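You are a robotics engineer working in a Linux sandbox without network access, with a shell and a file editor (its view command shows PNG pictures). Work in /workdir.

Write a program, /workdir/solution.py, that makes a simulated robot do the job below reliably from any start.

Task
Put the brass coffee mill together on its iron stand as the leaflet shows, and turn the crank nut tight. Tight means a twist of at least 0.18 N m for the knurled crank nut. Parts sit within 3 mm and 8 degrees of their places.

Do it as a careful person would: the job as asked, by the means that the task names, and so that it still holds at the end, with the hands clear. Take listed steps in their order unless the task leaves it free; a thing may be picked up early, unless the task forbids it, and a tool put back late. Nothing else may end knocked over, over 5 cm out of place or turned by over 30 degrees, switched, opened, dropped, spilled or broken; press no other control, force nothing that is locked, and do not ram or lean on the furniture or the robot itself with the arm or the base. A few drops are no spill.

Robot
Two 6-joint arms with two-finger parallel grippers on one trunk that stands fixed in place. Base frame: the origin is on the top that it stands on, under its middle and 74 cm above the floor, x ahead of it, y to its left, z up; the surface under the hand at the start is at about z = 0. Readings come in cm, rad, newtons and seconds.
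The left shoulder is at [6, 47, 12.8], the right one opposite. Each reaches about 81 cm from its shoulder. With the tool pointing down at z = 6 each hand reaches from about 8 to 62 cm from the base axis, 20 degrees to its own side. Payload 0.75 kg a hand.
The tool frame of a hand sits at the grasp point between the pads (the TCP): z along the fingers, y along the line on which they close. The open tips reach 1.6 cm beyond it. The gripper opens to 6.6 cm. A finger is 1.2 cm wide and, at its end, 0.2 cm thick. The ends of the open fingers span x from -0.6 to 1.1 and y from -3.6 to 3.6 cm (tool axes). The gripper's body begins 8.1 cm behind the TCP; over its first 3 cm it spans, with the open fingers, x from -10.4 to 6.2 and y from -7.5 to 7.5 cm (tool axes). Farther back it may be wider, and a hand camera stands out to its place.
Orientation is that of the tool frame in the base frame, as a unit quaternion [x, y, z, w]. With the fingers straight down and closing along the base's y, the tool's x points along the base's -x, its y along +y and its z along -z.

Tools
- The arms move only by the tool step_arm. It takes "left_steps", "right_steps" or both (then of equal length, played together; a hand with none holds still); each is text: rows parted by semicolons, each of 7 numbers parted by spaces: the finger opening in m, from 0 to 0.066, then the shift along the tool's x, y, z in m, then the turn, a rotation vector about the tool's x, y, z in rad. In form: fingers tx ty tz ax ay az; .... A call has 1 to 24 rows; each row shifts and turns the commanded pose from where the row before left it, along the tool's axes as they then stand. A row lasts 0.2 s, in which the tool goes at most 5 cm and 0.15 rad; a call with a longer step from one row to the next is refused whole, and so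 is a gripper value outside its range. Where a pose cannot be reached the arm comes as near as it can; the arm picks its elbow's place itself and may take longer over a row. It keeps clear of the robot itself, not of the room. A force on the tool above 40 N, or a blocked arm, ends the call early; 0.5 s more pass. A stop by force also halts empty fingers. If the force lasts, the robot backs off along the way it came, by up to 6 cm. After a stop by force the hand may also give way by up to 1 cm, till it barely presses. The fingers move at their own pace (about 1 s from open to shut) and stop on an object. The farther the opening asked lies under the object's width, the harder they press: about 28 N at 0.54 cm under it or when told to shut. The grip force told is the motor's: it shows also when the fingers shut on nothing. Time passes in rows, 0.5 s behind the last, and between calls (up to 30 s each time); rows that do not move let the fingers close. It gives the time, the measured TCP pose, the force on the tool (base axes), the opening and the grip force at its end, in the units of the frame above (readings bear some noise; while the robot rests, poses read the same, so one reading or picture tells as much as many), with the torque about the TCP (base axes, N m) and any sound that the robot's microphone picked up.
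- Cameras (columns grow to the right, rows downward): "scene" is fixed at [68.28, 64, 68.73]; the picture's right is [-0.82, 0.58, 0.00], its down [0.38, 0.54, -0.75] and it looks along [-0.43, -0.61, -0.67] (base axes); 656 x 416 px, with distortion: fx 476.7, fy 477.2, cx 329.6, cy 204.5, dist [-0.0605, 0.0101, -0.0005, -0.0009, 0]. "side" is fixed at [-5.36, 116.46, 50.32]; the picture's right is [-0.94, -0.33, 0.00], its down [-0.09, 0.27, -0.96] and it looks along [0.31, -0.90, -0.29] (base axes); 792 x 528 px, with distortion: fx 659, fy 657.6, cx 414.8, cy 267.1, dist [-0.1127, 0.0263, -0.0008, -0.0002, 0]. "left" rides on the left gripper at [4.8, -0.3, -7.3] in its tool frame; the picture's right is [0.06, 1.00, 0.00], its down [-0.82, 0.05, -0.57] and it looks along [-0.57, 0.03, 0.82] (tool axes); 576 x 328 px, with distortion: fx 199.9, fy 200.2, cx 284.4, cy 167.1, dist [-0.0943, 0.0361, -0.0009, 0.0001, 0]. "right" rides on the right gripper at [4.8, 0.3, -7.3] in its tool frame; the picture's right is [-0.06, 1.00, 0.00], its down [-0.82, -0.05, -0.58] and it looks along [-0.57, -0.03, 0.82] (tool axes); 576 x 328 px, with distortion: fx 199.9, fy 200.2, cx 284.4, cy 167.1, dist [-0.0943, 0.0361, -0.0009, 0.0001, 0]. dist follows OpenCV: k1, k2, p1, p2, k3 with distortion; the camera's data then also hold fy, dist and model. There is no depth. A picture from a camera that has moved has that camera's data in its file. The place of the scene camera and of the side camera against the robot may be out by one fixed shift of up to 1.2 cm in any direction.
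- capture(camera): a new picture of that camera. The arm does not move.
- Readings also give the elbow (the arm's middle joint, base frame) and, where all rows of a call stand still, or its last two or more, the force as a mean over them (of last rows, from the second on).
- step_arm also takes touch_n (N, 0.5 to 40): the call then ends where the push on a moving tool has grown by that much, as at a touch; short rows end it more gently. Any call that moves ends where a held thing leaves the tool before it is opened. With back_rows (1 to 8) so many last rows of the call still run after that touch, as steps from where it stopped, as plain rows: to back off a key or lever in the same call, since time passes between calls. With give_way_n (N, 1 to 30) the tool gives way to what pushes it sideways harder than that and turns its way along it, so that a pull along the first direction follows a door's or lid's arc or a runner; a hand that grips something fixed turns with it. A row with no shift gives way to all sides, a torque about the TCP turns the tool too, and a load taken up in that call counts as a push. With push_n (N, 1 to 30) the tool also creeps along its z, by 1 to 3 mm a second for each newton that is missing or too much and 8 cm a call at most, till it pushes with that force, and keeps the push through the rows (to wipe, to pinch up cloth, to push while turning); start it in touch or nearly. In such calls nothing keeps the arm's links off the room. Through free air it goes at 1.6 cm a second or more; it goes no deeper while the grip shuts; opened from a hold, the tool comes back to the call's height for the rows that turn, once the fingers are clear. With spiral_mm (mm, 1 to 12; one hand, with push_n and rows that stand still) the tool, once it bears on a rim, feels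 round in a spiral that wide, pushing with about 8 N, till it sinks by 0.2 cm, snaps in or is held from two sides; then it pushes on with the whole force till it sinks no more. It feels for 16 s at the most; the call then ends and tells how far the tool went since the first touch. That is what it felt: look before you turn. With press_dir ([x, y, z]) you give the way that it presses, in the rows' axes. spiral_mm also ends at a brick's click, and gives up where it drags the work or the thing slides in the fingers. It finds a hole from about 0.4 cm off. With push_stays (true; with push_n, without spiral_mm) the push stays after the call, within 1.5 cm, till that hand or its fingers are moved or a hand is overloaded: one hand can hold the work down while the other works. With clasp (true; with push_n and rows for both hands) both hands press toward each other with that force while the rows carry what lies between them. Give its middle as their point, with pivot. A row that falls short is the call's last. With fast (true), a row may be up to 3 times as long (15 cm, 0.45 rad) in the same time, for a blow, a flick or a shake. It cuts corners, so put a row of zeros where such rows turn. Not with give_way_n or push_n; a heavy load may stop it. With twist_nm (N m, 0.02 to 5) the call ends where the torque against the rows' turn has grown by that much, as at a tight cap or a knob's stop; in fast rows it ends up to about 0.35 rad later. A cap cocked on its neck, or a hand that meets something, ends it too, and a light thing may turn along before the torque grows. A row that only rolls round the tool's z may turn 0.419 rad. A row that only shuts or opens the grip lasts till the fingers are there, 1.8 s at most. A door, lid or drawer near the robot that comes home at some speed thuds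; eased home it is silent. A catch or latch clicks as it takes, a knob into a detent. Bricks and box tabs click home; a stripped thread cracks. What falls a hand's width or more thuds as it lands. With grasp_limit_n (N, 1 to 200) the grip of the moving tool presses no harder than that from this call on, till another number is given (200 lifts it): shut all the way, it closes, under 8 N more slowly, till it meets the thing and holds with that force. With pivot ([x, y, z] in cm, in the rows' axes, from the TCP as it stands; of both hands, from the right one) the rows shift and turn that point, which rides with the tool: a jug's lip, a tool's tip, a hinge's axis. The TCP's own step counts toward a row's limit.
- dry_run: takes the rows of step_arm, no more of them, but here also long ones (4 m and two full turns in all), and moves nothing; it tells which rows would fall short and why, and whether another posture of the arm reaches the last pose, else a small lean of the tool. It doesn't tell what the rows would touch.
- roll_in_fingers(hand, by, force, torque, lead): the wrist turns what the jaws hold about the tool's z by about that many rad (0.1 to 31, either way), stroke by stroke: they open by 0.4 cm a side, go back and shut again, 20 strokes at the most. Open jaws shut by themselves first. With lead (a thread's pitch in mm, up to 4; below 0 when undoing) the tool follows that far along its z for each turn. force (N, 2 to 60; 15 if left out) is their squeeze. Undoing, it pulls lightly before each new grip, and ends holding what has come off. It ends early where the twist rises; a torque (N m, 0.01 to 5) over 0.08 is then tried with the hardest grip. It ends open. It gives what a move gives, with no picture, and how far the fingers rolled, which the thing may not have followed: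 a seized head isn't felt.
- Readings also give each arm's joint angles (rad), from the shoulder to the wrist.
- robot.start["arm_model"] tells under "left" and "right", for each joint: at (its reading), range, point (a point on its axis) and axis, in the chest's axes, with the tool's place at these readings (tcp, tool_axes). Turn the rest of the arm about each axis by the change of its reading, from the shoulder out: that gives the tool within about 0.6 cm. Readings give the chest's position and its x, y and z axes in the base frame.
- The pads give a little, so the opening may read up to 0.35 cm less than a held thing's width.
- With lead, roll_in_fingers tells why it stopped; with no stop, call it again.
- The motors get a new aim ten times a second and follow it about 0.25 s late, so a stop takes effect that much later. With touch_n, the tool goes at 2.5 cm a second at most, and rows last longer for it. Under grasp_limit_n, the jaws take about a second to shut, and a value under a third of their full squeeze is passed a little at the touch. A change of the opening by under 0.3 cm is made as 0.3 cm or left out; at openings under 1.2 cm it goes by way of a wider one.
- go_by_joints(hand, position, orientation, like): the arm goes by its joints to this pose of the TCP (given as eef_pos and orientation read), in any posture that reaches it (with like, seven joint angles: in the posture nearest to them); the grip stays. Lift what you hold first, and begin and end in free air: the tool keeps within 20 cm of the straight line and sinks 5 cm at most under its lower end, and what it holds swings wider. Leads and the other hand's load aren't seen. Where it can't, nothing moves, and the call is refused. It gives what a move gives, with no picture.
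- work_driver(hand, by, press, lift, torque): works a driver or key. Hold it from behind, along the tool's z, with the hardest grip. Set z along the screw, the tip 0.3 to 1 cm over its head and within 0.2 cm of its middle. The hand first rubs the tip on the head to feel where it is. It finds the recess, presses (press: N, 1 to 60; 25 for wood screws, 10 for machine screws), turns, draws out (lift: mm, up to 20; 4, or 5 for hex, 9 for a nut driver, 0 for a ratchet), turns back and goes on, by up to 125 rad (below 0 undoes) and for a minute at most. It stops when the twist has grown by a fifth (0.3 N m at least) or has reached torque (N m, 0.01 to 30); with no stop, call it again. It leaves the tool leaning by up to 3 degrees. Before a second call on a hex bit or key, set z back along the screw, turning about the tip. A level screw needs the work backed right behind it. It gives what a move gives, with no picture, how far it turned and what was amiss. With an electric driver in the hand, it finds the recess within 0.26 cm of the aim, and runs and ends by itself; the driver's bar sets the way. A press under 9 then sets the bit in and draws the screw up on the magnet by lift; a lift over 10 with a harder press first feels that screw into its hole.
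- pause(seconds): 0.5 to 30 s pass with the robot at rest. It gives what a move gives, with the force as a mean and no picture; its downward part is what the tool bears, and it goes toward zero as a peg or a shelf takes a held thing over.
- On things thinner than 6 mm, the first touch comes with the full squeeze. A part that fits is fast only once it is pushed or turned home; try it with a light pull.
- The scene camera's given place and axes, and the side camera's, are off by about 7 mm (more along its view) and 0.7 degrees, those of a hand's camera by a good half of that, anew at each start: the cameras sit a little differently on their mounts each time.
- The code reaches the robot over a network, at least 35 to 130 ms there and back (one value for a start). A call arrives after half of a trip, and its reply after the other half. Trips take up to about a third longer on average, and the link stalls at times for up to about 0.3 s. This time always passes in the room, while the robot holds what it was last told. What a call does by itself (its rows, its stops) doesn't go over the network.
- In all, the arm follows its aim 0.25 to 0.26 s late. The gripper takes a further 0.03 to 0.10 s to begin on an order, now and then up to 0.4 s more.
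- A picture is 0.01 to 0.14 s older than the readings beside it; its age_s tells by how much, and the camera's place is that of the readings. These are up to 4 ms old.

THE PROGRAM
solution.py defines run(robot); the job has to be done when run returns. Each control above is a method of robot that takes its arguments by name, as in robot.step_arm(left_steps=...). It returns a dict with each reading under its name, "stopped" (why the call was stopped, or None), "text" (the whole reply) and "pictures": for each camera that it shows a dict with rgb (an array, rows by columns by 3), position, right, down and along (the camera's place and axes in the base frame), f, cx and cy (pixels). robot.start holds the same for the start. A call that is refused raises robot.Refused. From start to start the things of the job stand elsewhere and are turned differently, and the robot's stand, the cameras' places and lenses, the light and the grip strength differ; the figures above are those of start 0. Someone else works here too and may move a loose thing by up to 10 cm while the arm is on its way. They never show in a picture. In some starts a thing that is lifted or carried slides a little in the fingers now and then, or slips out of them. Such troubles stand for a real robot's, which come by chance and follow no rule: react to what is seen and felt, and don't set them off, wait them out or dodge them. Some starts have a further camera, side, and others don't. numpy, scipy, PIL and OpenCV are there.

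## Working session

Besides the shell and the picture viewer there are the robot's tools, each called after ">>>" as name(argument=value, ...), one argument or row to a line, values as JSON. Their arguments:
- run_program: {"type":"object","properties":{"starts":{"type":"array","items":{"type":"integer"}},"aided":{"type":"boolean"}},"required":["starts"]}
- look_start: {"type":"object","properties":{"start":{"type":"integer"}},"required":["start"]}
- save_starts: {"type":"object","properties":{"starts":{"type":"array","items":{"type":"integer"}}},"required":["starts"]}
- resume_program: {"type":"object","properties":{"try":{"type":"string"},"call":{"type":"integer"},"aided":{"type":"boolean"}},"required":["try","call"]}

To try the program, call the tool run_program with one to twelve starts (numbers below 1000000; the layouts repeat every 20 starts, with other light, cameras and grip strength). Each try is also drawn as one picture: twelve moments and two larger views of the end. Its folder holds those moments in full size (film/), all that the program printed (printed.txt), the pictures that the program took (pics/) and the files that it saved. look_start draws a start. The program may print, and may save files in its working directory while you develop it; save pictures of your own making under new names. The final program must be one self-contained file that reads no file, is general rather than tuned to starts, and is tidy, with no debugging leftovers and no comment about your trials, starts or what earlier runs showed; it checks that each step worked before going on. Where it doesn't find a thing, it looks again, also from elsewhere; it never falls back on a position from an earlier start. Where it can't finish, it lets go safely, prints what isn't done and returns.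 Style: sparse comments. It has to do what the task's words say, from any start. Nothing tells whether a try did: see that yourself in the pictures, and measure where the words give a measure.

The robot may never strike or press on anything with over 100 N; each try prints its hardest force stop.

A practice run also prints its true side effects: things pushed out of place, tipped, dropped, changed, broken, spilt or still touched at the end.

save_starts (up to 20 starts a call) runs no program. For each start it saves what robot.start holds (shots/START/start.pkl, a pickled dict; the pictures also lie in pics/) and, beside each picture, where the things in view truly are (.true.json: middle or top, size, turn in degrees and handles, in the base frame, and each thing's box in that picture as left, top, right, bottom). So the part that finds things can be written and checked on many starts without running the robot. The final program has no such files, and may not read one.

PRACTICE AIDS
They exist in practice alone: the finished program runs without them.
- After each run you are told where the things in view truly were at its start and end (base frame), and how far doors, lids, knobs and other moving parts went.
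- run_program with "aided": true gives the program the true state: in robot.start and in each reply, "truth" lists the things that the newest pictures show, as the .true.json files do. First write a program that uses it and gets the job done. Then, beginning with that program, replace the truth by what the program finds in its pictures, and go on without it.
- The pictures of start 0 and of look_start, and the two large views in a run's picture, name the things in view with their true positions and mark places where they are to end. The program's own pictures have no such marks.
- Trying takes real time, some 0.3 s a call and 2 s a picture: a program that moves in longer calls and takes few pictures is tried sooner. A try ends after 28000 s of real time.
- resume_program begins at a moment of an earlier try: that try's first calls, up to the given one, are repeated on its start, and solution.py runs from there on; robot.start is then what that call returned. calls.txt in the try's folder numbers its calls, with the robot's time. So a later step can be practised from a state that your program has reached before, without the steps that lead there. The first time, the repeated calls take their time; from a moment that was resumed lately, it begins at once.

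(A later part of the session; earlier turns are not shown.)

```bash
cd /workdir && cat src/d_arm.py dev/devlib.py dev/exp5.py
```

```text
# ---------------------------------------------------------------- arm

UPPER, FORE, HAND, KINK = 30.594, 30.0, 19.97, 0.1974
Q_LOW = np.array([-2.9, -1.6, 0.5, -2.0, 0.3, -2.9])
Q_HIGH = np.array([2.9, 1.17, 2.75, 2.0, 2.12, 2.9])
STIFFNESS = np.array([43, 265, 227, 10.4, 37, 10.4])  # N m / rad
SLACK = np.array([5, 8, 10, 2, 2, 3]) * 1e-3  # how far friction lets each joint trail
# Doubt about the joints' zeros, their sag under gravity and the turn of the camera on its mount.
FLAW_SD = np.array([0.02, 0.02, 0.025, 0.05, 0.04, 0.05, 0.02, 0.02, 0.015, 0.008, 0.008, 0.008])


def chain(shoulder, q):
    """The tool's pose, and a point and the direction of each joint's axis."""
    A = rot_z(q[0])
    F = A @ rot_y(q[1] + q[2])
    G = F @ rot_z(q[3])
    R = G @ rot_y(q[4]) @ rot_z(q[5])
    elbow = shoulder + A @ rot_y(q[1] + KINK)[:, 2] * UPPER
    wrist = elbow + F[:, 2] * FORE
    return (pose(wrist + R[:, 2] * HAND, R), np.array([shoulder, shoulder, elbow, wrist, wrist, wrist]),
            np.array([UP, A[:, 1], A[:, 1], F[:, 2], G[:, 1], R[:, 2]]))


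def solve(shoulder, T):
    """Joint angles for a tool pose, elbow up; the arm is stretched out where the pose is too far."""
    w = T[:3, 3] - T[:3, 2] * HAND - shoulder
    d = np.clip(norm(w), 2.0, UPPER + FORE)
    turn, slope = np.arctan2(w[1], w[0]), np.arctan2(np.hypot(w[0], w[1]), w[2])
    a = slope - np.arccos(min(1, (UPPER ** 2 + d * d - FORE ** 2) / (2 * UPPER * d)))
    b = slope + np.arccos(min(1, (FORE ** 2 + d * d - UPPER ** 2) / (2 * FORE * d)))
    M = (rot_z(turn) @ rot_y(b)).T @ T[:3, :3]
    return np.array([turn, a - KINK, b - a + KINK, np.arctan2(M[1, 2], M[0, 2]),
                     np.arccos(np.clip(M[2, 2], -1, 1)), np.arctan2(M[2, 1], -M[2, 0])])


def flaw_basis(q):
    """How the joints' true angles depend on the arm's flaws."""
    B = np.eye(6, 9)
    B[1, 6] = (UPPER * np.sin(q[1] + KINK) + FORE * np.sin(q[1] + q[2])) / 50
    B[2, 7] = np.sin(q[1] + q[2])
    B[4, 8] = np.sin(q[1] + q[2] + q[4])
    return B


class Arm:
    def __init__(self, robot, side):
        self.robot, self.side = robot, side
        start = robot.start
        self.shoulder = np.array(start['arm_model'][side]['point'][1]) + start['chest position']
        self.flaws = np.zeros(12)
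        self.read(start)
        self.aim, self.lag, self.way = self.q.copy(), np.zeros(6), np.zeros(6)
        self.opening = min(self.width, 6.6)
        self.mount = inv(self.reading) @ View(start['pictures'][side]).T

    def read(self, reply):
        self.reply = reply
        R = Rotation.from_quat(reply[self.side + '_orientation']).as_matrix()
        self.reading = pose(reply[self.side + '_eef_pos'], R)
        self.q = solve(self.shoulder, self.reading)
        self.width = reply[self.side + '_width']

    def true_chain(self, q):
        return chain(self.shoulder, q + flaw_basis(q) @ self.flaws[:9])

    @property
    def tool(self):
        return self.true_chain(self.q)[0]

    def camera(self, q):
        """The camera's pose, turned on its mount about the grasp point, where the fingers fix it."""
        return self.true_chain(q)[0] @ pose(R=rot(self.flaws[9:])) @ self.mount

    def jacobian(self, q, point):
        _, points, axes = self.true_chain(q)
        return np.vstack([np.cross(axes, point - points).T, axes.T])

    def joints(self, T):
        true = solve(self.shoulder, T)
        q = true - flaw_basis(true) @ self.flaws[:9]
        return true - flaw_basis(q) @ self.flaws[:9]

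    def reaches(self, T):
        q = self.joints(T)
        return bool(((q > Q_LOW) & (q < Q_HIGH)).all()) and q[2] + flaw_basis(q)[2] @ self.flaws[:9] > 0.4

    def play(self, aims, **options):
        """Sends the arm through these joint aims, one row each; says whether it ran through."""
        rows = []
        for aim in aims:
            a, b = (chain(self.shoulder, q)[0] for q in (self.aim, aim))
            step = inv(a) @ b
            turn = rotvec(step[:3, :3])
            n = int(max(norm(step[:3, 3]) / 4.8, norm(turn) / 0.145)) + 1
            for i in range(n):
                rows.append(np.r_[self.opening / 100, rot(-turn * i / n) @ step[:3, 3] / n / 100, turn / n])
            self.aim = np.array(aim)
        for k in range(0, len(rows), 24):
            text = '; '.join(' '.join('%.7f' % v for v in row) for row in rows[k:k + 24])
            self.read(self.robot.step_arm(**{self.side + '_steps': text}, **options))
            if self.reply['stopped']:
                self.resync()
                return False
        return True

    def resync(self):
        self.aim, self.lag, self.way = self.q.copy(), np.zeros(6), np.zeros(6)

    def follow(self, path, free=True):
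        """Moves through these joint angles, leading each joint by as much as it trails."""
        aims, last = [], self.q
        for q in path:
            way = np.where(np.abs(q - last) > 6e-4, np.sign(q - last), self.way)
            self.lag = self.lag + (way - self.way) * SLACK
            self.way, last = way, q
            aims.append(q + self.lag)
        done = self.play(aims)
        if done and free:
            self.lag = self.aim - self.q
            if np.abs(self.lag).max() > 0.08:
                self.resync()
                return False
        return done

    def line(self, T, step=2.0):
        """Joint angles along the straight way to T."""
        now = self.tool
        d = np.r_[T[:3, 3] - now[:3, 3], rotvec(T[:3, :3] @ now[:3, :3].T)]
        n = int(max(norm(d[:3]) / step, norm(d[3:]) / (0.04 * step))) + 1
        return [self.joints(nudged(now, d * (i + 1) / n)) for i in range(n)]

    def wrist_step(self, q, point, shift):
        """The change of the light wrist joints that shifts a point of the tool sideways."""
        J = self.jacobian(q, apply(self.true_chain(q)[0], point))[[0, 1, 5], 3:]
        return np.r_[0, 0, 0, np.linalg.solve(J.T @ J + 1e-3 * np.eye(3), J.T @ np.r_[shift[:2], 0])]

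    def settle(self, T, point=(0, 0, 0), within=0.05, height=0.12):
        """Brings a point of the tool to where it lies in the pose T."""
        for _ in range(7):
            now = self.tool
            miss = apply(T, point) - apply(now, point)
            skew = norm(rotvec(T[:3, :3] @ now[:3, :3].T))
            if abs(miss[2]) > height or norm(miss[:2]) > 0.3 or skew > 1.2 * DEG:
                self.follow(self.line(T, 1.5))
            elif norm(miss[:2]) > within:
                self.follow([self.q + self.wrist_step(self.q, point, miss)])
            else:
                break
        return norm(apply(T, point) - apply(self.tool, point))

    def jaws(self, opening, **options):
        self.opening = float(np.clip(opening, 0, 6.6))
        return self.play([self.aim], **options)

    def look(self):
        view = View(self.robot.capture(camera=self.side)['pictures'][self.side])
        view.arm, view.q, view.T = self, self.q.copy(), self.camera(self.q)
        view.mask_fingers(self.tool, self.width)
        return view

    def find_mount(self, views):
        for view in views:
            view.T = self.mount
        self.mount = pose(-find_fingers(views, self.width)) @ self.mount



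# ---- DEV helpers
import pickle, time
np.set_printoptions(suppress=True, linewidth=200, precision=2)
NAMES = dict(stand='iron mill stand', cup='brass grounds cup', housing='brass burr housing', spindle='steel burr spindle', ring='steel ring burr', barrel='engraved hopper barrel', bearing='spoked spindle bearing', cover='domed mill cover', crank='brass mill crank', nut='knurled crank nut')
SHORT = {v: k for k, v in NAMES.items()}
HEIGHT = dict(stand=3.6, cup=4.8, housing=2.6, spindle=13.7, ring=2.4, barrel=7.0, bearing=2.8, cover=1.7, crank=3.3, nut=1.8)
LOG, TRUTH, TAG = [], {}, ['']
class Spy:
    def __init__(s, robot):
        s.robot, s.start, s.Refused, s.n = robot, robot.start, robot.Refused, 0
        s.last = robot.start; s.note(robot.start)
    def note(s, r):
        for t in r.get('truth') or []:
            if t['name'] in SHORT: TRUTH[SHORT[t['name']]] = t
    def __getattr__(s, name):
        def call(**kw):
            r = getattr(s.robot, name)(**kw); s.n += 1; s.note(r)
            if 'left_eef_pos' in r: s.last = r
            if r.get('stopped'): print('   STOPPED', name, r['stopped'])
            snd = [l for l in r.get('text', '').split('\n') if not l.startswith(('left', 'right', 'chest', 't:', 'taken', 'stops so far')) and l != r.get('stopped')]
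            if snd: print('   TEXT', snd)
            if name == 'capture':
                c = kw['camera']
                LOG.append(dict(tag=TAG[0], call=s.n, cam=c, pic=r['pictures'][c], truth={k: dict(v) for k, v in TRUTH.items()}, read={k: v for k, v in s.last.items() if k not in ('pictures', 'truth', 'text')}))
            return r
        return call
def dump(): pickle.dump(LOG, open('log.pkl', 'wb'))
def tstr(n):
    t = TRUTH[n]; return '%s c%s tilt %s yaw %s z%s' % (n, t['centre'], t['tilt'], t['yaw'], t['foot_top_z'])
def tpose(n, truth=None):
    t = (truth or TRUTH)[n]; c = np.array(t['centre'], float); c[2] -= HEIGHT[n] / 2
    R = rot_z(t['yaw'] * DEG)
    if n == 'crank': c -= R[:, 0] * 3.6
    return pose(c, R)
def overlay(view, fits):
    im = cv2.resize(view.img.astype(np.uint8), None, fx=3, fy=3, interpolation=cv2.INTER_CUBIC)
    for f in fits:
        if not hasattr(f, 'uv'): continue
        for (u, v), w in zip(f.uv, f.w):
            cv2.circle(im, (int(((u + .5) * 3 - .5) * 16), int(((v + .5) * 3 - .5) * 16)), 14, (0, 255, 0) if w > 0.5 else (0, 100, 255), -1, cv2.LINE_AA, 4)
    cv2.imwrite('ov_%03d.jpg' % len(LOG), cv2.cvtColor(np.ascontiguousarray(im[::-1, ::-1][150:, 380:-380]), cv2.COLOR_RGB2BGR))
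    LOG[-1]['T'] = view.T; LOG[-1]['fits'] = [f.T for f in fits]

def about(c, angle): return pose(c) @ pose(R=rot_z(angle)) @ pose(-np.asarray(c))
def status(a, b, G, P, tag):
    print('  %s' % tag, 'lag5 %.0f' % (1e3 * (a.aim - a.q)[5]), 'tq', a.reply[a.side + '_wrist_torque'], 'F', a.reply[a.side + '_contact_force'], 'dA', a.tool[:3, 3] - G[:3, 3], 'w', a.width, 'dB', b.tool[:3, 3] - P[:3, 3])
def truthline(a):
    a.look(); print(' TRUE', ' | '.join('%s %s t%s y%s' % (n, TRUTH[n]['centre'], TRUTH[n]['tilt'], TRUTH[n]['yaw']) for n in ('nut', 'crank', 'spindle', 'cover', 'barrel')))
def main(robot):
    arms, placed = load(robot, '/workdir/runs/015_start3/state_nut_on.pkl')
    b, a = arms; s = SPOT['stand'][:3, 3]
    G0 = a.tool.copy(); hold = fit(a.look(), SHAPES['nut'], pose(apply(G0, (0.35, 0, 1.85))), [.15, .15, .15, .02, .02, 1e-3], held=True)
    c = hold.T[:3, 3]; print('nut', c, hold.score, 'stand', s, 'in tool', apply(inv(G0), c))
    way = az(a, s) + np.pi / 2; knob = np.r_[s[:2] + 7.3 * np.array([np.cos(way), np.sin(way)]), 20.6]
    R = attitude((az(b, knob) + wrap(way + np.pi)) / 2, 48 * DEG); P = pose(knob - R[:, 2] * 0.0 - R[:, 0] * 0.35, R)
    print('post', P[:3, 3], b.joints(P)); b.jaws(0)
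    b.follow(b.line(nudged(P, np.r_[-8 * R[:, 2], 0, 0, 0]), 2)); b.follow(b.line(P, 1)); print(b.settle(P, within=0.2, height=0.2))
    overlay(b.look(), []); truthline(a)
    save(robot, 'post', arms, placed)
    start, end = 0.3, -1.5; phi = 0
    for stroke in range(24):
        if stroke:
            a.jaws(3.4)
            z = TRUTH['nut']['centre'][2] - 21.1
            a.follow([a.joints(raised(about(c, p) @ G0, z)) for p in np.linspace(phi, start, 7)[1:]]); phi = start
            a.settle(raised(about(c, phi) @ G0, z), height=0.1)
            a.jaws(0, grasp_limit_n=20)
        else: z = 0
        base = None
        while phi > end + 0.01:
            step = 0.45 if base is None or (a.aim - a.q)[5] < base + 0.006 else 0.1
            phi2 = max(end, phi - step); G = raised(about(c, phi2) @ G0, z)
            dq = [a.joints(about(c, p) @ G0) - a.joints(about(c, phi) @ G0) for p in np.linspace(phi, phi2, 4)[1:]]
            a.play([a.aim + d for d in dq]); b.read(a.reply); phi = phi2
            base = (a.aim - a.q)[5] if base is None else base
            status(a, b, G, P, '%d %.2f' % (stroke, phi))
            if (a.aim - a.q)[5] > 0.04: break
        truthline(a)
        if (a.aim - a.q)[5] > 0.04: break
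        a.lag = a.aim - a.q
    save(robot, 'tight', arms, placed)
    a.resync(); a.jaws(4.4); truthline(a)
    a.follow(a.line(raised(a.tool, 4))); b.follow(b.line(nudged(P, np.r_[-8 * R[:, 2], 0, 0, 0]), 2)); truthline(a)
```

```bash
cd /workdir && cat src/c_vision.py src/c_wdetect.py src/e_map.py
```

```text
# ---------------------------------------------------------------- vision

class View:
    """A picture with its lens data; T is the camera's pose."""

    def __init__(self, pic):
        self.img = pic['rgb'].astype(np.float32)
        u, _, vt = np.linalg.svd(np.column_stack([pic['right'], pic['down'], pic['along']]))
        self.T = pose(pic['position'], u @ vt)
        self.f = np.array([pic['f'], pic.get('fy', pic['f'])], float)
        self.c = np.array([pic['cx'], pic['cy']], float)
        self.dist = np.array(pic.get('dist', np.zeros(5)), float)
        self.size = np.array(self.img.shape[1::-1])
        self.hidden = np.zeros(self.img.shape[:2], np.float32)

    def project(self, P):
        q = (P - self.T[:3, 3]) @ self.T[:3, :3]
        z = np.maximum(q[..., 2], 1e-2)
        x, y = q[..., 0] / z, q[..., 1] / z
        r2 = np.minimum(x * x + y * y, 5.0)
        k1, k2, p1, p2, k3 = self.dist
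        g = 1 + r2 * (k1 + r2 * (k2 + r2 * k3))
        return np.stack([x * g + 2 * p1 * x * y + p2 * (r2 + 2 * x * x),
                         y * g + p1 * (r2 + 2 * y * y) + 2 * p2 * x * y], -1) * self.f + self.c

    def rays(self, uv):
        K = np.array([[self.f[0], 0, self.c[0]], [0, self.f[1], self.c[1]], [0, 0, 1]])
        n = cv2.undistortPointsIter(np.array(uv, float).reshape(-1, 1, 2), K, self.dist, None, None, (3, 20, 1e-6))
        return unit(np.c_[n.reshape(-1, 2), np.ones(len(n))]) @ self.T[:3, :3].T

    def at(self, img, uv):
        uv = np.asarray(uv, np.float32)
        grid = uv.reshape(-1, uv.shape[-2], 2)
        out = cv2.remap(img, grid, None, cv2.INTER_LINEAR, borderMode=cv2.BORDER_REPLICATE)
        return out.reshape(uv.shape[:-1] + img.shape[2:])

    def shows(self, uv, behind_fingers=True):
        inside = ((uv > 2) & (uv < self.size - 3)).all(-1)
        return inside & (self.at(self.hidden, uv) < 0.5) if behind_fingers else inside

    def mask_fingers(self, tool, width):
        for side in (-1, 1):
            outline = np.vstack([FINGER_SHADE[0], FINGER, FINGER_SHADE[1:]]) * [1, side, 1] + [0, side * width / 2, 0]
            fine = np.vstack([np.linspace(a, b, 8) for a, b in zip(outline, np.roll(outline, -1, 0))])
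            cv2.fillPoly(self.hidden, [np.rint(self.project(apply(tool, fine))).astype(np.int32)], 1.0)
        self.hidden = cv2.dilate(self.hidden, np.ones((5, 5), np.uint8))


class Fit:
    """A shape's pose in one picture, with its information matrix and the share of its edges found."""

    def __init__(self, T, info, score, seen):
        self.T, self.info, self.score, self.seen = T, info, score, seen


def tint(rgb):
    return (rgb[..., 0] - rgb[..., 2]) / (rgb[..., 0] + rgb[..., 2] + 20)


def edge_strength(view, uv, normal, brass, reach):
    """Strength and likelihood of an edge along each normal, every half pixel from -reach to reach."""
    s = np.arange(-reach - 1, reach + 1.01, 0.5)
    line = uv[:, None] + normal[:, None] * s[:, None]
    along = (normal[:, ::-1] * [1, -1])[:, None]
    before, on, after = (view.at(view.img, line + k * along) for k in (-1.2, 0, 1.2))
    I = (before + on + after) / 3
    across = np.linalg.norm(I[:, 3:-1] - I[:, 1:-3], axis=2)
    sideways = np.linalg.norm((after - before)[:, 2:-2], axis=2)
    gain = 10 / np.sqrt(I[:, 2:-2].mean(2) + 10)
    clean, light, colour = np.maximum(across - 0.5 * sideways, 0) * gain, I ** np.float32(1.3), tint(I)
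    shadow = brass[:, None] * np.maximum(1 - np.abs(colour[:, 4:] - colour[:, :-4]) / 0.16, 0)
    return np.linalg.norm(light[:, 3:-1] - light[:, 1:-3], axis=2), clean / (clean + 15) * (1 - 0.65 * shadow)


def fit(view, shape, T, spread, others=(), held=False, tries=1500):
    """Fits a shape's edges to a picture. spread is a root of the covariance of the guess T."""
    spread = np.diag(spread) if np.ndim(spread) == 1 else spread
    prior = np.linalg.inv(spread @ spread.T)
    moved = np.zeros(6)
    reach = None
    for last in (0, 0, 0, 0, 1):
        eye = view.T[:3, 3]
        P, tangent, weight, brass = shape.edges(apply(inv(T), eye), view.f[0] / (3.0 if reach is None else 2.0))
        P, tangent = apply(T, P), tangent @ T[:3, :3].T
        uv = view.project(P)
        ok = view.shows(uv, not held) if len(P) else np.zeros(0, bool)
        for other, where in others:
            ok[ok] = other.first_hit(apply(inv(where), eye), apply(inv(where), P[ok])) > 0.98
        if ok.sum() < 12:
            return Fit(T, np.zeros((6, 6)), 0.0, 0)
        P, tangent, weight, uv = P[ok], tangent[ok], weight[ok], uv[ok]
        normal = unit(view.project(P + 0.01 * tangent) - uv)[:, ::-1] * [1, -1]
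        J = np.stack([((view.project(P + 0.01 * e) - uv) * normal).sum(1) * 100 for e in np.eye(3)], 1)
        J = np.c_[J, np.cross(P - T[:3, 3], J)]
        sway = np.sqrt(((J @ spread) ** 2).sum(1).mean())
        reach = int(np.clip(2.5 * sway + 2, 3, 30)) if reach is None else max(2, reach // 3)
        strength, likely = edge_strength(view, uv, normal, brass[ok], reach)
        d = np.zeros(6)
        if reach > 2:
            offsets = np.arange(len(P)) * likely.shape[1]
            scale = min(1.0, reach / (2.5 * sway))
            for level in range(4):
                guesses = d + rng.normal(size=(tries, 6)) @ spread.T * scale * 0.55 ** level
                guesses[0] = d
                table = cv2.GaussianBlur(likely, (0, 1), max(0.5, reach / 4 * 0.55 ** level)) * weight[:, None]
                index = np.clip(2 * (guesses @ J.T + reach) + 0.5, 0, likely.shape[1] - 1).astype(np.int32)
                cost = (((guesses + moved) @ prior) * (guesses + moved)).sum(1)
                d = guesses[(table.take(index + offsets).sum(1) / weight.sum() - 0.003 * cost).argmax()]
        a, b, c = strength[:, :-2], strength[:, 1:-1], strength[:, 2:]
        peak = (b > a) & (b >= c)
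        place = (np.arange(1, b.shape[1] + 1) + peak * 0.5 * (a - c) / np.minimum(a - 2 * b + c, -1e-6)) / 2 - reach
        for width in (1.5, 1.0, 0.7, 0.7, 0.55, 0.55):
            p = peak * likely[:, 1:-1] ** 2 * np.exp(-0.5 * ((place - (J @ d)[:, None]) / width) ** 2)
            total = p.sum(1) + 1e-9
            w = weight * total / (total + 0.08)
            info = (J * w[:, None]).T @ J
            d = np.linalg.solve(info + prior, J.T @ (w * (p * place).sum(1) / total) - prior @ moved)
        moved += d
        T = nudged(T, d)
        if reach == 2 and np.abs(J @ d).max() < 0.7:
            break
    result = Fit(T, info, w.sum() / weight.sum(), weight.sum())
    result.uv, result.w = uv + normal * (J @ d)[:, None], w / weight  # DEV
    return result


def find_fingers(views, width):
    """Shift of the fingers from where the camera's given mount puts them; views are in the tool frame."""
    P, tangent = [], []
    for side in (-1, 1):
        corners = FINGER * [1, side, 1] + [0, side * width / 2, 0]
        for a, b, n in zip(corners, corners[1:], (24, 6, 24)):
            P.append(np.linspace(a, b, n + 2)[1:-1])
            tangent.append(np.tile(unit(a - b) * side, (n, 1)))
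    P, tangent = np.vstack(P), np.vstack(tangent)
    view, light = views[0], np.mean([np.sqrt(v.img.max(2)) for v in views], 0)
    normal = unit(view.project(P + 0.01 * tangent) - view.project(P))[:, ::-1] * [1, -1]
    shift = np.zeros(3)
    for spread, gap in ((0.5, 4), (0.2, 2.5), (0.08, 1.5), (0.03, 0.8), (0.012, 0.6)):
        guesses = shift + rng.normal(size=(2000, 3)) * spread
        uv = view.project(P + guesses[:, None])
        contrast = np.clip(view.at(light, uv + normal * gap) - view.at(light, uv - normal * gap), -3, 6).mean(1)
        shift = guesses[contrast.argmax()]
    return shift


BOARD_TOP = 1.2
IRON = ('stand', 'spindle', 'ring')
# The radius of the dark blob that a part makes on the table, and the heights at which its middle may appear.
BLOBS = {'stand': (5.5, [1.5]), 'cup': (2.5, [2.4, 3.8]), 'housing': (2.5, [1.4, 2.2]), 'spindle': (1.3, [1.5]),
         'ring': (2.5, [1.2]), 'barrel': (2.5, [1.5, 2.8, 4.1, 5.4, 6.7]), 'bearing': (2.5, [1.1]),
         'cover': (2.5, [0.7]), 'crank': (1.3, [1.7]), 'nut': (1.3, [0.9])}
# What likeness a clear view of each part gives: some have edges that seldom show.
FULL_LIKENESS = {'stand': 0.4, 'cup': 0.38, 'housing': 0.33, 'spindle': 0.3, 'ring': 0.38, 'barrel': 0.38,
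                 'bearing': 0.28, 'cover': 0.41, 'crank': 0.38, 'nut': 0.43}


def circle(count):
    angles = np.arange(count) * 2 * np.pi / count
    return np.c_[np.cos(angles), np.sin(angles), 0 * angles]


def table_grid(step, z):
    X, Y = np.meshgrid(np.arange(-2, 60, step), np.arange(-48, 48, step))
    return np.dstack([X, Y, np.full(X.shape, z)])


def on_plane(view, uv, z):
    eye, ray = view.T[:3, 3], view.rays(uv)[0]
    return eye + ray * (z - eye[2]) / ray[2]


def steeply_seen(view, P, limit=2.1):
    eye = view.T[:3, 3]
    return view.shows(view.project(P)) & (np.linalg.norm(P - eye, axis=-1) < limit * (eye[2] - P[..., 2]))


def whiteness(view, P):
    """1 where these points show the board, -1 on the wooden table, 0 on anything dark or unseen."""
    uv = view.project(P)
    rgb = view.at(view.img, uv)
    return np.clip((0.19 - tint(rgb)) / 0.05, -1, 1) * (rgb[..., 2] > 55) * view.shows(uv)


def dark_blobs(view, radius):
    """Pixels where something of about this radius lies on the table. Brass and iron are dark in blue."""
    P = table_grid(radius / 4, 2.2)
    uv, valid = view.project(P), steeply_seen(view, P).astype(np.float32)
    dark = -np.log(view.at(view.img, uv)[..., 2] + 25) * valid
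    inner, outer = (cv2.GaussianBlur(dark, (0, 0), s) / (cv2.GaussianBlur(valid, (0, 0), s) + 1e-6) for s in (2.4, 5))
    contrast = (inner - outer) * valid
    return uv[(contrast > 0.13) & (contrast >= cv2.dilate(contrast, np.ones((7, 7))))]


def likeness(view, name, found):
    """How well a fit's edges and colours agree with the named part, and how much of it is in view."""
    if found.score < 0.4:
        return 0.0
    eye, shape, back = view.T[:3, 3], SHAPES[name], inv(found.T)
    uv = view.project(apply(found.T, shape.edges(apply(back, eye), 60)[0]))
    grid = np.dstack(np.meshgrid(*np.linspace(uv.min(0), uv.max(0), 20).T)).reshape(-1, 2)
    inside = grid[np.isfinite(shape.first_hit(apply(back, eye), apply(back, eye + view.rays(grid))))]
    shown = view.shows(inside) if len(inside) else np.zeros(1, bool)
    if shown.mean() < 0.4:
        return 0.0
    rgb = view.at(view.img, inside[shown])
    colour, dark = np.median(tint(rgb)), np.clip((105 - rgb[:, 2]) / 40, 0, 1).mean()
    factors = [shown.mean() / 0.4 - 1, (0.4 - colour if name in IRON else colour - 0.2) / 0.1,
               dark / (0.25 if name == 'spindle' else 0.85 if name == 'stand' else 0.5) * 2 - 1]
    return (found.score - 0.4) * np.prod(np.clip(factors, 0, 1))


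def guesses(view, name, uv):
    """Poses in which the named part could lie at this pixel: level, or slanting off the board's edge."""
    radius, heights = BLOBS[name]
    ways = circle(24)
    for height in heights:
        foot = on_plane(view, uv, BOARD_TOP + height) - height * UP
        if name == 'crank':
            bars = view.project(foot + 0.2 * UP - ways[:, None] * np.linspace(2.5, 7.5, 8)[:, None])
            for i in np.argsort(view.at(view.img, bars)[..., 2].mean(1))[:2]:
                yield pose(foot - 7.27 * ways[i], rot_z(np.arctan2(ways[i, 1], ways[i, 0])))
            continue
        white = whiteness(view, foot + ways * (radius + 2))
        yield pose(on_plane(view, uv, height + BOARD_TOP * (white.mean() > -0.2)) - height * UP)
        if name != 'spindle' and (white > 0.5).sum() > 2 and (white < -0.5).sum() > 4:
            R = rot(np.cross(unit((white - white.mean()) @ ways), UP) * min(0.42, 1.2 / radius))
            yield pose(on_plane(view, uv, height + 0.8) - height * R[:, 2], R)


def floors(view, name, T):
    """The lowest and highest that a part's foot can be here, going by what it is seen to lie on."""
    if name == 'spindle':
        return BOARD_TOP + 0.4, BOARD_TOP + 0.4
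    white = whiteness(view, T[:3, 3] + circle(24) * (8.5 if name == 'crank' else BLOBS[name][0] + 1.2))
    board, table = (white > 0.5).sum(), (white < -0.5).sum()
    if board > 11 and table < 3:
        return BOARD_TOP, BOARD_TOP
    return (0.0, 0.0) if table > 15 and board == 0 else (0.0, BOARD_TOP + 0.4)


class Sighting:
    """A part's pose relative to the camera of one picture."""

    def __init__(self, view, name, found):
        self.arm, self.q, self.name, self.seen = view.arm, view.q, name, inv(view.T) @ found.T
        self.picture = id(view.q)
        self.likeness, self.floors = likeness(view, name, found), floors(view, name, found.T)
        noise = np.diag([0.12, 0.12, 0.12, 0.009, 0.009, 0.009]) ** 2
        self.info = np.linalg.inv(np.linalg.inv(found.info / 4 + 1e-3 * np.eye(6)) + noise)

    @property
    def T(self):
        return self.arm.camera(self.q) @ self.seen


def detect(view, names):
    """Sightings of the named parts at the dark blobs of a picture."""
    found, view.T = [], view.arm.camera(view.q)
    for radius in {BLOBS[name][0] for name in names}:
        for uv in dark_blobs(view, radius):
            colour = np.median(tint(view.at(view.img, uv + 2 * circle(8)[:, :2])))
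            for name in names:
                if BLOBS[name][0] != radius or (colour > 0.45 if name in IRON else colour < 0.15 and name != 'crank'):
                    continue
                for T in guesses(view, name, uv):
                    ray = unit(T[:3, 3] - view.T[:3, 3])
                    spread = np.diag([0.18 * radius] * 3 + [0.05 + 0.15 * tilt(T)] * 2 + [turn_spread(name, 0.1)])
                    spread[:3, :3] += np.outer(ray, ray)
                    match = fit(view, SHAPES[name], T, spread, tries=600)
                    if match.score > 0.45:
                        found.append(Sighting(view, name, match))
    return [sighting for sighting in found if sighting.likeness > 0.03]


def turn_spread(name, angle):
    return angle if name == 'crank' else 1e-3


# ---------------------------------------------------------------- map

def footprint(name, T):
    """Discs (x, y, radius) that cover a part as seen from above."""
    if name == 'crank':
        return np.c_[apply(T, np.outer(np.linspace(0, 7.27, 6), (1, 0, 0)))[:, :2], np.full(6, 1.0)]
    radius, height = SIZE[name]
    return np.array([[*apply(T, (0, 0, min(height, 5) / 2))[:2], radius]])


def gap(a, b):
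    return float((np.linalg.norm(a[:, None, :2] - b[:, :2], axis=2) - a[:, 2:] - b[:, 2]).min())


class Spot:
    """Where a part rests, with the sightings that say so."""

    def __init__(self, name, sightings, support=1.0):
        self.name, self.sightings, self.support, self.T = name, sightings, support, sightings[0].T

    @property
    def floor(self):
        known = [s.floors[0] for s in self.sightings if s.floors[0] == s.floors[1]]
        return known[0] if known and np.ptp(known) == 0 and 3 * len(known) >= len(self.sightings) else None


class Map:
    """Tells which part lies where, and learns the flaws of both arms from the same sightings."""

    def __init__(self, arms):
        self.arms, self.sightings, self.spots, self.past = arms, [], {}, []

    def candidates(self, name, doubt):
        """The likeliest spots of a part: where sightings at a possible height agree between pictures."""
        sightings = [s for s in self.sightings if s.name == name]
        if not sightings:
            return []
        T = np.array([s.T for s in sightings])
        z, (low, high) = T[:, 2, 3], np.array([s.floors for s in sightings]).T
        worth = np.array([s.likeness for s in sightings]) / FULL_LIKENESS[name]
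        worth *= np.exp(-0.5 * ((z - np.clip(z, low, high)) / doubt) ** 2)
        ends = np.hstack([T[:, :3, 3], 3 * T[:, :3, 0] * (name == 'crank')])
        near = np.linalg.norm(ends[:, None] - ends, axis=2) < 1 + 2 * doubt
        spots = []
        for i in np.flatnonzero(worth > 0.4):
            best = {sightings[j].picture: j for j in np.argsort(worth) if near[i, j] and worth[j] > 0.3}
            chosen = sorted(best.values(), key=lambda j: -worth[j])
            support = worth[chosen] @ (0.5 ** np.arange(1, len(chosen) + 1))
            spots.append(Spot(name, [sightings[j] for j in chosen if worth[j] > 0.6 * worth[chosen[0]]], support))
        spots.sort(key=lambda spot: -spot.support)
        kept = []
        for spot in spots:
            if all(norm(spot.T[:3, 3] - other.T[:3, 3]) > 2.5 for other in kept):
                kept.append(spot)
        return kept[:4]

    def identify(self, names, doubt=0.4):
        """Chooses a spot for as many of these parts as it can, no two in one place."""
        choices = [[]]
        for name in names:
            options = [(spot, footprint(name, spot.T)) for spot in self.candidates(name, doubt)]
            choices += [chosen + [option] for chosen in choices for option in options
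                        if all(gap(option[1], taken) > -1 for _, taken in chosen)]
            choices = sorted(choices, key=lambda chosen: -sum(spot.support for spot, _ in chosen))[:60]
        self.spots = {name: spot for name, spot in self.spots.items() if name not in names}
        self.spots.update({spot.name: spot for spot, _ in choices[0]})
        self.adjust()

    def vacate(self, name):
        """Forgets that anything lies at a part's spot, keeping what it taught about the arms."""
        spot = self.spots.pop(name)
        self.past.append(spot)
        area = footprint(name, spot.T)
        self.sightings = [s for s in self.sightings if gap(footprint(s.name, s.T), area) > -1]

    def adjust(self):
        spots = [spot for spot in [*self.spots.values(), *self.past] if spot.support > 0.5]
        size = 24 + 6 * len(spots)
        for _ in range(3):
            H, g = np.eye(size) * 1e-3, np.zeros(size)
            H[:24, :24] += np.diag(np.tile(FLAW_SD, 2) ** -2)
            g[:24] -= np.concatenate([arm.flaws / FLAW_SD ** 2 for arm in self.arms])
            for k, spot in enumerate(spots):
                own = 24 + 6 * k + np.arange(6)
                H[own[3:], own[3:]] += 10
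                for s in spot.sightings:
                    T, tool = s.T, s.arm.true_chain(s.q)[0]
                    miss = np.r_[spot.T[:3, 3] - T[:3, 3], np.cross(T[:3, 2], spot.T[:3, 2])]
                    level = np.eye(6)
                    level[3:, 3:] -= np.outer(T[:3, 2], T[:3, 2])
                    mount = np.vstack([np.cross(tool[:3, :3].T, T[:3, 3] - tool[:3, 3]).T, tool[:3, :3]])
                    J = level @ np.hstack([s.arm.jacobian(s.q, T[:3, 3]) @ flaw_basis(s.q), mount, -np.eye(6)])
                    index = np.r_[12 * self.arms.index(s.arm) + np.arange(12), own]
                    W = s.info / (1 + miss @ s.info @ miss / 12)
                    H[np.ix_(index, index)] += J.T @ W @ J
                    g[index] += J.T @ W @ miss
                if spot.floor is not None:
                    weight = np.array([0.03, 0.002, 0.002]) ** -2
                    H[own[2:5], own[2:5]] += weight
                    g[own[2:5]] += weight * np.r_[spot.floor - spot.T[2, 3], np.cross(spot.T[:3, 2], UP)[:2]]
            d = np.linalg.solve(H, g)
            for i, arm in enumerate(self.arms):
                arm.flaws = arm.flaws + d[12 * i:12 * i + 12]
            for k, spot in enumerate(spots):
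                spot.T = nudged(spot.T, d[24 + 6 * k:][:6])
```

```bash
cd /workdir && cat dev/exp2.py && tail -30 runs/016_start3/printed.txt | cut -c1-260
```

```text
RESUME = '/workdir/runs/013_start3/state_barrel.pkl'
def run(robot):
    try: main(Spy(robot))
    finally: dump()
def az(a, p): return np.arctan2(p[1] - a.shoulder[1], p[0] - a.shoulder[0])
def park(a):
    a.follow(a.line(raised(a.tool, max(0, 27 - a.tool[2, 3]))))
    p = np.array([18, a.shoulder[1] * 0.6, 27]); a.follow(a.line(pose(p, attitude(az(a, p), 0.2)), 3))
def over(a, p, lean, z, back=0, yaw=None):
    R_ = attitude(az(a, p) if yaw is None else yaw, lean * DEG)
    return pose(np.r_[p[:2], z] - back * R_[:, 2], R_)
SPOT = {}
def spot(a, x, y, z, lean):
    p = np.array([x, y * np.sign(a.shoulder[1]), z]); return pose(p, attitude(az(a, p), lean * DEG))
def calibrate(robot):
    arms = [Arm(robot, 'left'), Arm(robot, 'right')]; M = Map(arms); views = []
    for a in arms: a.follow(a.line(spot(a, 20, 36, 24, -10), 3))
    for a in arms:
        mine = []
        for k, s in enumerate([(20, 36, 22, -10), (34, 28, 22, -10), (28, 12, 22, 0), (14, 20, 22, -5), (24, 22, 21, 22)]):
            a.follow(a.line(spot(a, *s), 3)); TAG[0] = 'survey %d' % k; mine.append(a.look())
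        a.find_mount(mine); views += mine
        a.follow(a.line(spot(a, 20, 38, 26, 0), 3))
    for v in views: M.sightings += detect(v, list(SHAPES))
    M.identify(['stand'], 2.5); M.identify(['stand'], 1.0)
    for doubt in (1.0, 0.6, 0.4, 0.4): M.identify(list(SHAPES), doubt)
    for n, sp in M.spots.items(): SPOT[n] = sp.T; print(n, '%.2f' % sp.support, sp.T[:3, 3] - tpose(n)[:3, 3])
    return arms
def save(robot, name, arms, placed):
    d = [{k: v for k, v in a.__dict__.items() if k not in ('robot', 'reply')} for a in arms]
    pickle.dump((d, placed, TRUTH, robot.n, SPOT), open('state_%s.pkl' % name, 'wb')); print('CHECKPOINT', name, robot.n)
def load(robot, path):
    d, placed, truth, robot.n, sp = pickle.load(open(path, 'rb')); SPOT.update(sp); TRUTH.update(truth); arms = []
    for e in d:
        a = Arm.__new__(Arm); a.__dict__.update(e); a.robot = robot; arms.append(a)
    return arms, placed
# arm, height of pad point, lean, opening, rim height (foot z at first contact), seat guess
PLAN = dict(cup=(0, 3.4, 20, 6.6, 4.8, 2.6), housing=(0, 1.7, 20, 6.6, 7.4, 6.6), spindle=(1, 5.5, 30, 3.0, 7.8, 6.8), ring=(1, 1.8, 32, 6.2, 9.2, 8.2),
            barrel=(0, 5.3, 28, 6.6, 10.6, 9.2), bearing=(0, 2.0, 20, 3.6, 20.5, 15.7), cover=(1, 0.55, 15, 6.6, 18.5, 16.6), crank=(1, 0.55, 15, 4.0, 20.5, 18.8), nut=(1, 0.75, 0, 4.4, 20.5, 20.0))
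def tower(placed):
    z0 = TRUTH['stand']['foot_top_z'][0]
    return Shape(*[s.moved(TRUTH[n]['centre'][2] - HEIGHT[n] / 2 - z0) for n in placed if n != 'crank' for s in SHAPES[n].solids])
def pick(a, n):
    _, zg, lean, w, rim, seat = PLAN[n]
    T = SPOT[n]; p = T[:3, 3]; a.jaws(w)
    yaw = None
    if n == 'crank': yaw = az(a, p) + np.clip(wrap(heading(T) - az(a, p)), -1, 1)
    a.follow(a.line(over(a, p, lean, 27, yaw=yaw), 3))
    G = over(a, p, lean, p[2] + zg, 1.1, yaw); G[:3, 3] -= G[:3, 0] * 0.35
    for d in (5, 2):
        pre = raised(G, d) if n != 'spindle' else nudged(G, np.r_[-d * G[:3, 2], 0, 0, 0])
        a.follow(a.line(pre)); TAG[0] = 'pre ' + n
        v = a.look(); f = max((fit(v, SHAPES[n], T, [.4, .4, .3, .02, .02, .02 if n == 'crank' else 1e-3]) for _ in range(3)), key=lambda f: f.score); overlay(v, [f])
        print('pick', n, f.T[:3, 3] - T[:3, 3], '%.2f' % f.score, tstr(n))
        G[:3, 3] += f.T[:3, 3] - T[:3, 3]; T = f.T
    print(' settle', a.settle(G, within=0.08, height=0.12))
    hold = inv(a.tool) @ f.T
    a.jaws(0); print(' width', a.width, a.reply[a.side + '_grip_force'])
    for dz in (0, 4):
        if dz: a.follow(a.line(raised(a.tool, dz), 1.0))
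        TAG[0] = 'held ' + n
        v = a.look(); f = fit(v, SHAPES[n], a.tool @ hold, [.2, .2, .2, .05, .05, .05 if n == 'crank' else 1e-3], held=True); overlay(v, [f])
        print(' held', (inv(a.tool) @ f.T)[:3, 3] - hold[:3, 3], '%.2f' % f.score, f.T[:3, 3], '%.1f' % (tilt(f.T) / DEG), tstr(n)); hold = inv(a.tool) @ f.T
    return hold
def target(a, hold, p, yaw=None):
    part = a.tool @ hold; up = swing(part[:3, 2], UP)
    tool_yaw = np.arctan2(*(up @ a.tool[:3, :3])[[1, 0], 1]) - np.pi / 2
    return pose(p, rot_z(az(a, p) - tool_yaw if yaw is None else yaw - heading(part)) @ up @ part[:3, :3]) @ inv(hold)
def miss(a, n, hold, placed, goal=None, h=0):
    TAG[0] = 'hover ' + n
    v = a.look(); stand = tpose('stand')
    f = fit(v, SHAPES[n], a.tool @ hold, [.1, .1, .1, .03, .03, .03 if n == 'crank' else 1e-3], held=True)
    g = fit(v, tower(placed), SPOT['stand'], [.4, .4, .2, .01, .01, 1e-3], others=[(SHAPES[n], f.T)]); overlay(v, [f, g])
    axis = g.T[:3, 3] + g.T[:3, 2] * (f.T[2, 3] - g.T[2, 3])
    foot = np.array(TRUTH[n]['centre']) - f.T[:3, 2] * HEIGHT[n] / 2
    if n == 'crank': foot = foot - rot_z(TRUTH[n]['yaw'] * DEG)[:, 0] * 3.6
    true = foot - np.r_[stand[:2, 3] if goal is None else goal, 0]
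    print(' look', (f.T[:3, 3] - axis)[:2], '%.2f' % (f.T[2, 3] - g.T[2, 3] + 1.2), 'true', true, 'tilt %.1f %.1f' % (tilt(f.T) / DEG, tilt(g.T) / DEG), '%.2f %.2f' % (f.score, g.score), tstr(n), tstr('spindle') if 'spindle' in placed else '')
    return inv(a.tool) @ f.T, true
def align(a, n, hold, placed, z, goal=None, yaw=None):
    for k in range(5):
        hold, e = miss(a, n, hold, placed, goal)
        if norm(e[:2]) < 0.11 and abs(e[2] - z) < 0.35: break
        p = apply(a.tool, hold[:3, 3]) - e + [0, 0, z]
        a.settle(target(a, hold, p, yaw), hold[:3, 3], height=0.3)
    return hold, e
def lower(a, point, total, line=None, dz=0.25):
    line = apply(a.tool, point) if line is None else line; stall = 0; top = apply(a.tool, point)[2]
    for k in range(40):
        now = a.tool; q = a.joints(raised(now, -dz))
        q = q + a.wrist_step(q, point, line - apply(now, point))
        z0 = apply(now, point)[2]
        a.follow([q]); p = apply(a.tool, point)
        print('     lower', p - np.r_[line[:2], top], 'lag', a.lag * 1e3, 'F', a.reply[a.side + '_contact_force'], a.width)
        stall = stall + 1 if z0 - p[2] < 0.3 * dz and k else 0
        if stall >= 2 or top - p[2] > total: break
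def tip():
    t = TRUTH['spindle']; s = np.array(TRUTH['stand']['centre'][:2]); return s + (np.array(t['centre'][:2]) - s) * 2
def place(a, n, hold, placed):
    _, zg, lean, w, rim, seat = PLAN[n]
    s = SPOT['stand'][:2, 3]
    top = 22 if 'spindle' in placed else 13
    yaw = None
    if n == 'crank': yaw = az(a, s) + wrap(TRUTH['spindle']['yaw'] * DEG - az(a, s), np.pi / 2)
    up = raised(a.tool, top - apply(a.tool, hold[:3, 3])[2]); inward = unit(np.r_[a.shoulder[:2] - up[:2, 3], 0])
    while a.joints(up)[2] < 0.7: up[:3, 3] += inward * 0.5
    a.follow(a.line(raised(a.tool, 4))); a.follow(a.line(up))
    a.follow(a.line(target(a, hold, np.r_[s, top + 1], yaw), 2))
    a.follow(a.line(target(a, hold, np.r_[s, top], yaw), 2))
    if n in ('ring', 'barrel'):
        hold, e = miss(a, n, hold, placed)
        s = apply(a.tool, hold[:3, 3])[:2] - e[:2]
        a.settle(target(a, hold, np.r_[s, top]), hold[:3, 3], height=0.5)
    if n == 'bearing':
        hold, e = align(a, n, hold, placed, 21.0, tip())
        lower(a, hold[:3, 3], 3.0, dz=0.4); rim = 16.2
        s = apply(a.tool, hold[:3, 3])[:2] - (tip() - s)
    if n == 'cover':
        hold, e = align(a, n, hold, placed, 21.0)
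        s = apply(a.tool, hold[:3, 3])[:2] - e[:2]
    a.follow(a.line(target(a, hold, np.r_[s, rim + 0.8], yaw), 1.0))
    for attempt in range(3):
        hold, e = align(a, n, hold, placed, rim + 0.6, tip() if n in ('crank', 'nut') else None, yaw)
        lower(a, hold[:3, 3], e[2] - seat + 0.5)
        hold, e = miss(a, n, hold, placed)
        if e[2] < rim - 0.45 or n == 'nut': break
        a.follow(a.line(raised(a.tool, 0.8), 0.5))
    return hold
def main(robot):
    if RESUME: arms, placed = load(robot, RESUME)
    else: arms, placed = calibrate(robot), ['stand']
    for n in PLAN:
        if n in placed: continue
        a = arms[PLAN[n][0]]; b = arms[1 - PLAN[n][0]]
        if abs(b.tool[1, 3]) < 24 or b.tool[0, 3] > 22: park(b)
        save(robot, n, arms, placed)
        hold = pick(a, n)
        hold = place(a, n, hold, placed)
        if n == 'nut':
            save(robot, 'nut_on', arms, placed)
            for k in range(3):
                r = robot.roll_in_fingers(hand=a.side, by=12.0, force=15, torque=0.3, lead=1.0); print(r['text']); a.read(r); a.resync()
                a.look(); print([tstr(m) for m in placed[1:] + ['nut']])
            a.opening = a.width
        a.jaws(min(6.6, a.width + 1.5)); TAG[0] = 'released ' + n; overlay(a.look(), []); print(' released', tstr(n))
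        a.jaws(6.6)
        placed.append(n)
        a.follow(a.line(raised(a.tool, 27 - a.tool[2, 3]), 1.5)); TAG[0] = 'after ' + n
        overlay(a.look(), []); print([tstr(m) for m in placed])
        if TRUTH[n]['tilt'] > 10 or norm(np.array(TRUTH[n]['centre'][:2]) - TRUTH['stand']['centre'][:2]) > (4.5 if n == 'crank' else 1): break
    park(a)
  18 -1.50 lag5 -4 tq [0.17, -0.06, 0.11] F [-1.5, -2.9, 0.8] dA [-0.24  0.11 -0.6 ] w 2.36 dB [-0.14 -0.21  1.07]
 TRUE nut [28.7, -2.6, 20.7] t1 y-1.0 | crank [25.2, -1.7, 19.9] t8 y164.0 | spindle [28.8, -2.7, 13.7] t1 y74.0 | cover [28.7, -2.7, 17.5] t1 y-85.0 | barrel [28.8, -2.7, 12.7] t1 y-99.0
  19 -0.15 lag5 -7 tq [-0.17, 0.09, 0.1] F [5.2, 9.4, 2.9] dA [-0.05  0.04  0.23] w 2.36 dB [-0.16 -0.22  1.06]
  19 -0.60 lag5 -4 tq [0.04, -0.06, 0.07] F [-1.6, -2.6, 0.3] dA [-0.21  0.02  0.24] w 2.36 dB [-0.16 -0.22  1.06]
  19 -1.05 lag5 -5 tq [-0.04, 0.03, 0.09] F [5.3, 8.4, 0.4] dA [-0.2   0.12  0.23] w 2.36 dB [-0.15 -0.22  1.06]
  19 -1.50 lag5 -5 tq [0.18, -0.05, 0.1] F [-0.8, -2.4, -0.4] dA [-0.26  0.07  0.23] w 2.36 dB [-0.15 -0.22  1.06]
 TRUE nut [28.7, -2.6, 20.7] t1 y-91.0 | crank [25.1, -1.7, 19.9] t8 y163.0 | spindle [28.8, -2.8, 13.7] t1 y72.0 | cover [28.7, -2.7, 17.5] t1 y-85.0 | barrel [28.8, -2.7, 12.7] t1 y-99.0
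  20 -0.15 lag5 -6 tq [-0.02, 0.03, 0.1] F [-1.2, -6.2, 0.3] dA [-0.12  0.15  0.14] w 2.36 dB [-0.16 -0.22  1.06]
  20 -0.60 lag5 -9 tq [-0.07, -0.08, 0.15] F [-2.6, -7.2, 0.2] dA [-0.12  0.19  0.13] w 2.36 dB [-0.16 -0.22  1.07]
  20 -1.05 lag5 -10 tq [-0.21, 0.04, 0.14] F [3.7, 3.7, 6.3] dA [-0.08  0.3   0.14] w 2.36 dB [-0.16 -0.22  1.07]
  20 -1.50 lag5 -7 tq [-0.22, 0.06, 0.11] F [2.7, 3.6, 5.6] dA [-0.09  0.31  0.13] w 2.36 dB [-0.15 -0.22  1.08]
 TRUE nut [28.8, -2.4, 20.7] t2 y-180.0 | crank [25.2, -1.6, 19.9] t7 y166.0 | spindle [28.8, -2.6, 13.7] t2 y75.0 | cover [28.7, -2.5, 17.5] t2 y-85.0 | barrel [28.8, -2.6, 12.8] t2 y-98.0
  21 -0.15 lag5 -13 tq [-0.11, -0.05, 0.12] F [0.7, -0.4, -0.2] dA [-0.06 -0.11 -0.19] w 2.36 dB [-0.16 -0.23  1.07]
  21 -0.60 lag5 -10 tq [0.04, -0.04, 0.11] F [-0.8, -2.6, -0.6] dA [-0.12 -0.16 -0.18] w 2.36 dB [-0.16 -0.22  1.07]
  21 -1.05 lag5 -15 tq [0.0, 0.12, 0.11] F [4.6, 9.7, 5.2] dA [-0.12 -0.09 -0.19] w 2.36 dB [-0.16 -0.22  1.08]
  21 -1.50 lag5 -9 tq [0.0, 0.16, 0.09] F [5.2, 10.5, 6.5] dA [-0.09 -0.05 -0.19] w 2.36 dB [-0.15 -0.22  1.08]
 TRUE nut [28.8, -2.8, 20.6] t1 y90.0 | crank [25.2, -1.9, 19.9] t6 y165.0 | spindle [28.9, -2.8, 13.6] t1 y73.0 | cover [28.8, -2.8, 17.4] t0 y-85.0 | barrel [28.9, -2.8, 12.7] t0 y-98.0
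  22 -0.15 lag5 -8 tq [-0.15, 0.08, 0.09] F [1.3, 1.0, 2.8] dA [-0.19 -0.04 -0.51] w 2.36 dB [-0.15 -0.23  1.09]
  22 -0.60 lag5 -9 tq [-0.22, 0.0, 0.07] F [4.5, 6.9, 7.9] dA [-0.24  0.08 -0.52] w 2.36 dB [-0.15 -0.22  1.09]
  22 -1.05 lag5 -11 tq [0.14, 0.02, 0.12] F [3.7, 6.4, 5.2] dA [-0.29  0.16 -0.53] w 2.36 dB [-0.16 -0.24  1.11]
  22 -1.50 lag5 -8 tq [0.01, -0.04, 0.12] F [5.2, 8.7, 7.0] dA [-0.32  0.18 -0.55] w 2.36 dB [-0.16 -0.24  1.11]
 TRUE nut [28.7, -2.6, 20.6] t1 y-1.0 | crank [25.2, -1.8, 20.0] t5 y166.0 | spindle [28.8, -2.7, 13.7] t1 y73.0 | cover [28.7, -2.7, 17.5] t1 y-85.0 | barrel [28.8, -2.7, 12.7] t1 y-98.0
  23 -0.15 lag5 -16 tq [0.19, -0.08, 0.11] F [-3.6, -5.5, -3.1] dA [-0.01  0.01  0.17] w 2.36 dB [-0.17 -0.25  1.09]
  23 -0.60 lag5 -15 tq [-0.14, 0.08, 0.12] F [2.9, 7.3, 0.2] dA [0.04 0.03 0.21] w 2.36 dB [-0.17 -0.25  1.1 ]
  23 -1.05 lag5 -18 tq [-0.13, 0.08, 0.12] F [5.4, 10.4, 4.8] dA [0.09 0.05 0.11] w 2.36 dB [-0.17 -0.24  1.1 ]
  23 -1.50 lag5 -21 tq [-0.03, -0.02, 0.15] F [4.2, 9.2, -0.4] dA [0.07 0.03 0.13] w 2.36 dB [-0.16 -0.24  1.1 ]
 TRUE nut [28.9, -2.6, 20.6] t1 y-90.0 | crank [25.3, -1.9, 20.1] t3 y168.0 | spindle [28.9, -2.7, 13.7] t1 y73.0 | cover [28.8, -2.7, 17.5] t0 y-84.0 | barrel [28.9, -2.7, 12.7] t0 y-98.0
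CHECKPOINT tight 783
 TRUE nut [28.8, -2.7, 20.6] t1 y-90.0 | crank [25.3, -2.0, 20.1] t3 y167.0 | spindle [28.9, -2.8, 13.6] t1 y73.0 | cover [28.8, -2.8, 17.4] t0 y-84.0 | barrel [28.9, -2.7, 12.7] t0 y-98.0
 TRUE nut [28.8, -2.7, 20.6] t1 y-90.0 | crank [25.3, -2.0, 20.1] t3 y167.0 | spindle [28.9, -2.8, 13.6] t1 y73.0 | cover [28.8, -2.8, 17.4] t0 y-84.0 | barrel [28.9, -2.7, 12.7] t0 y-98.0
```

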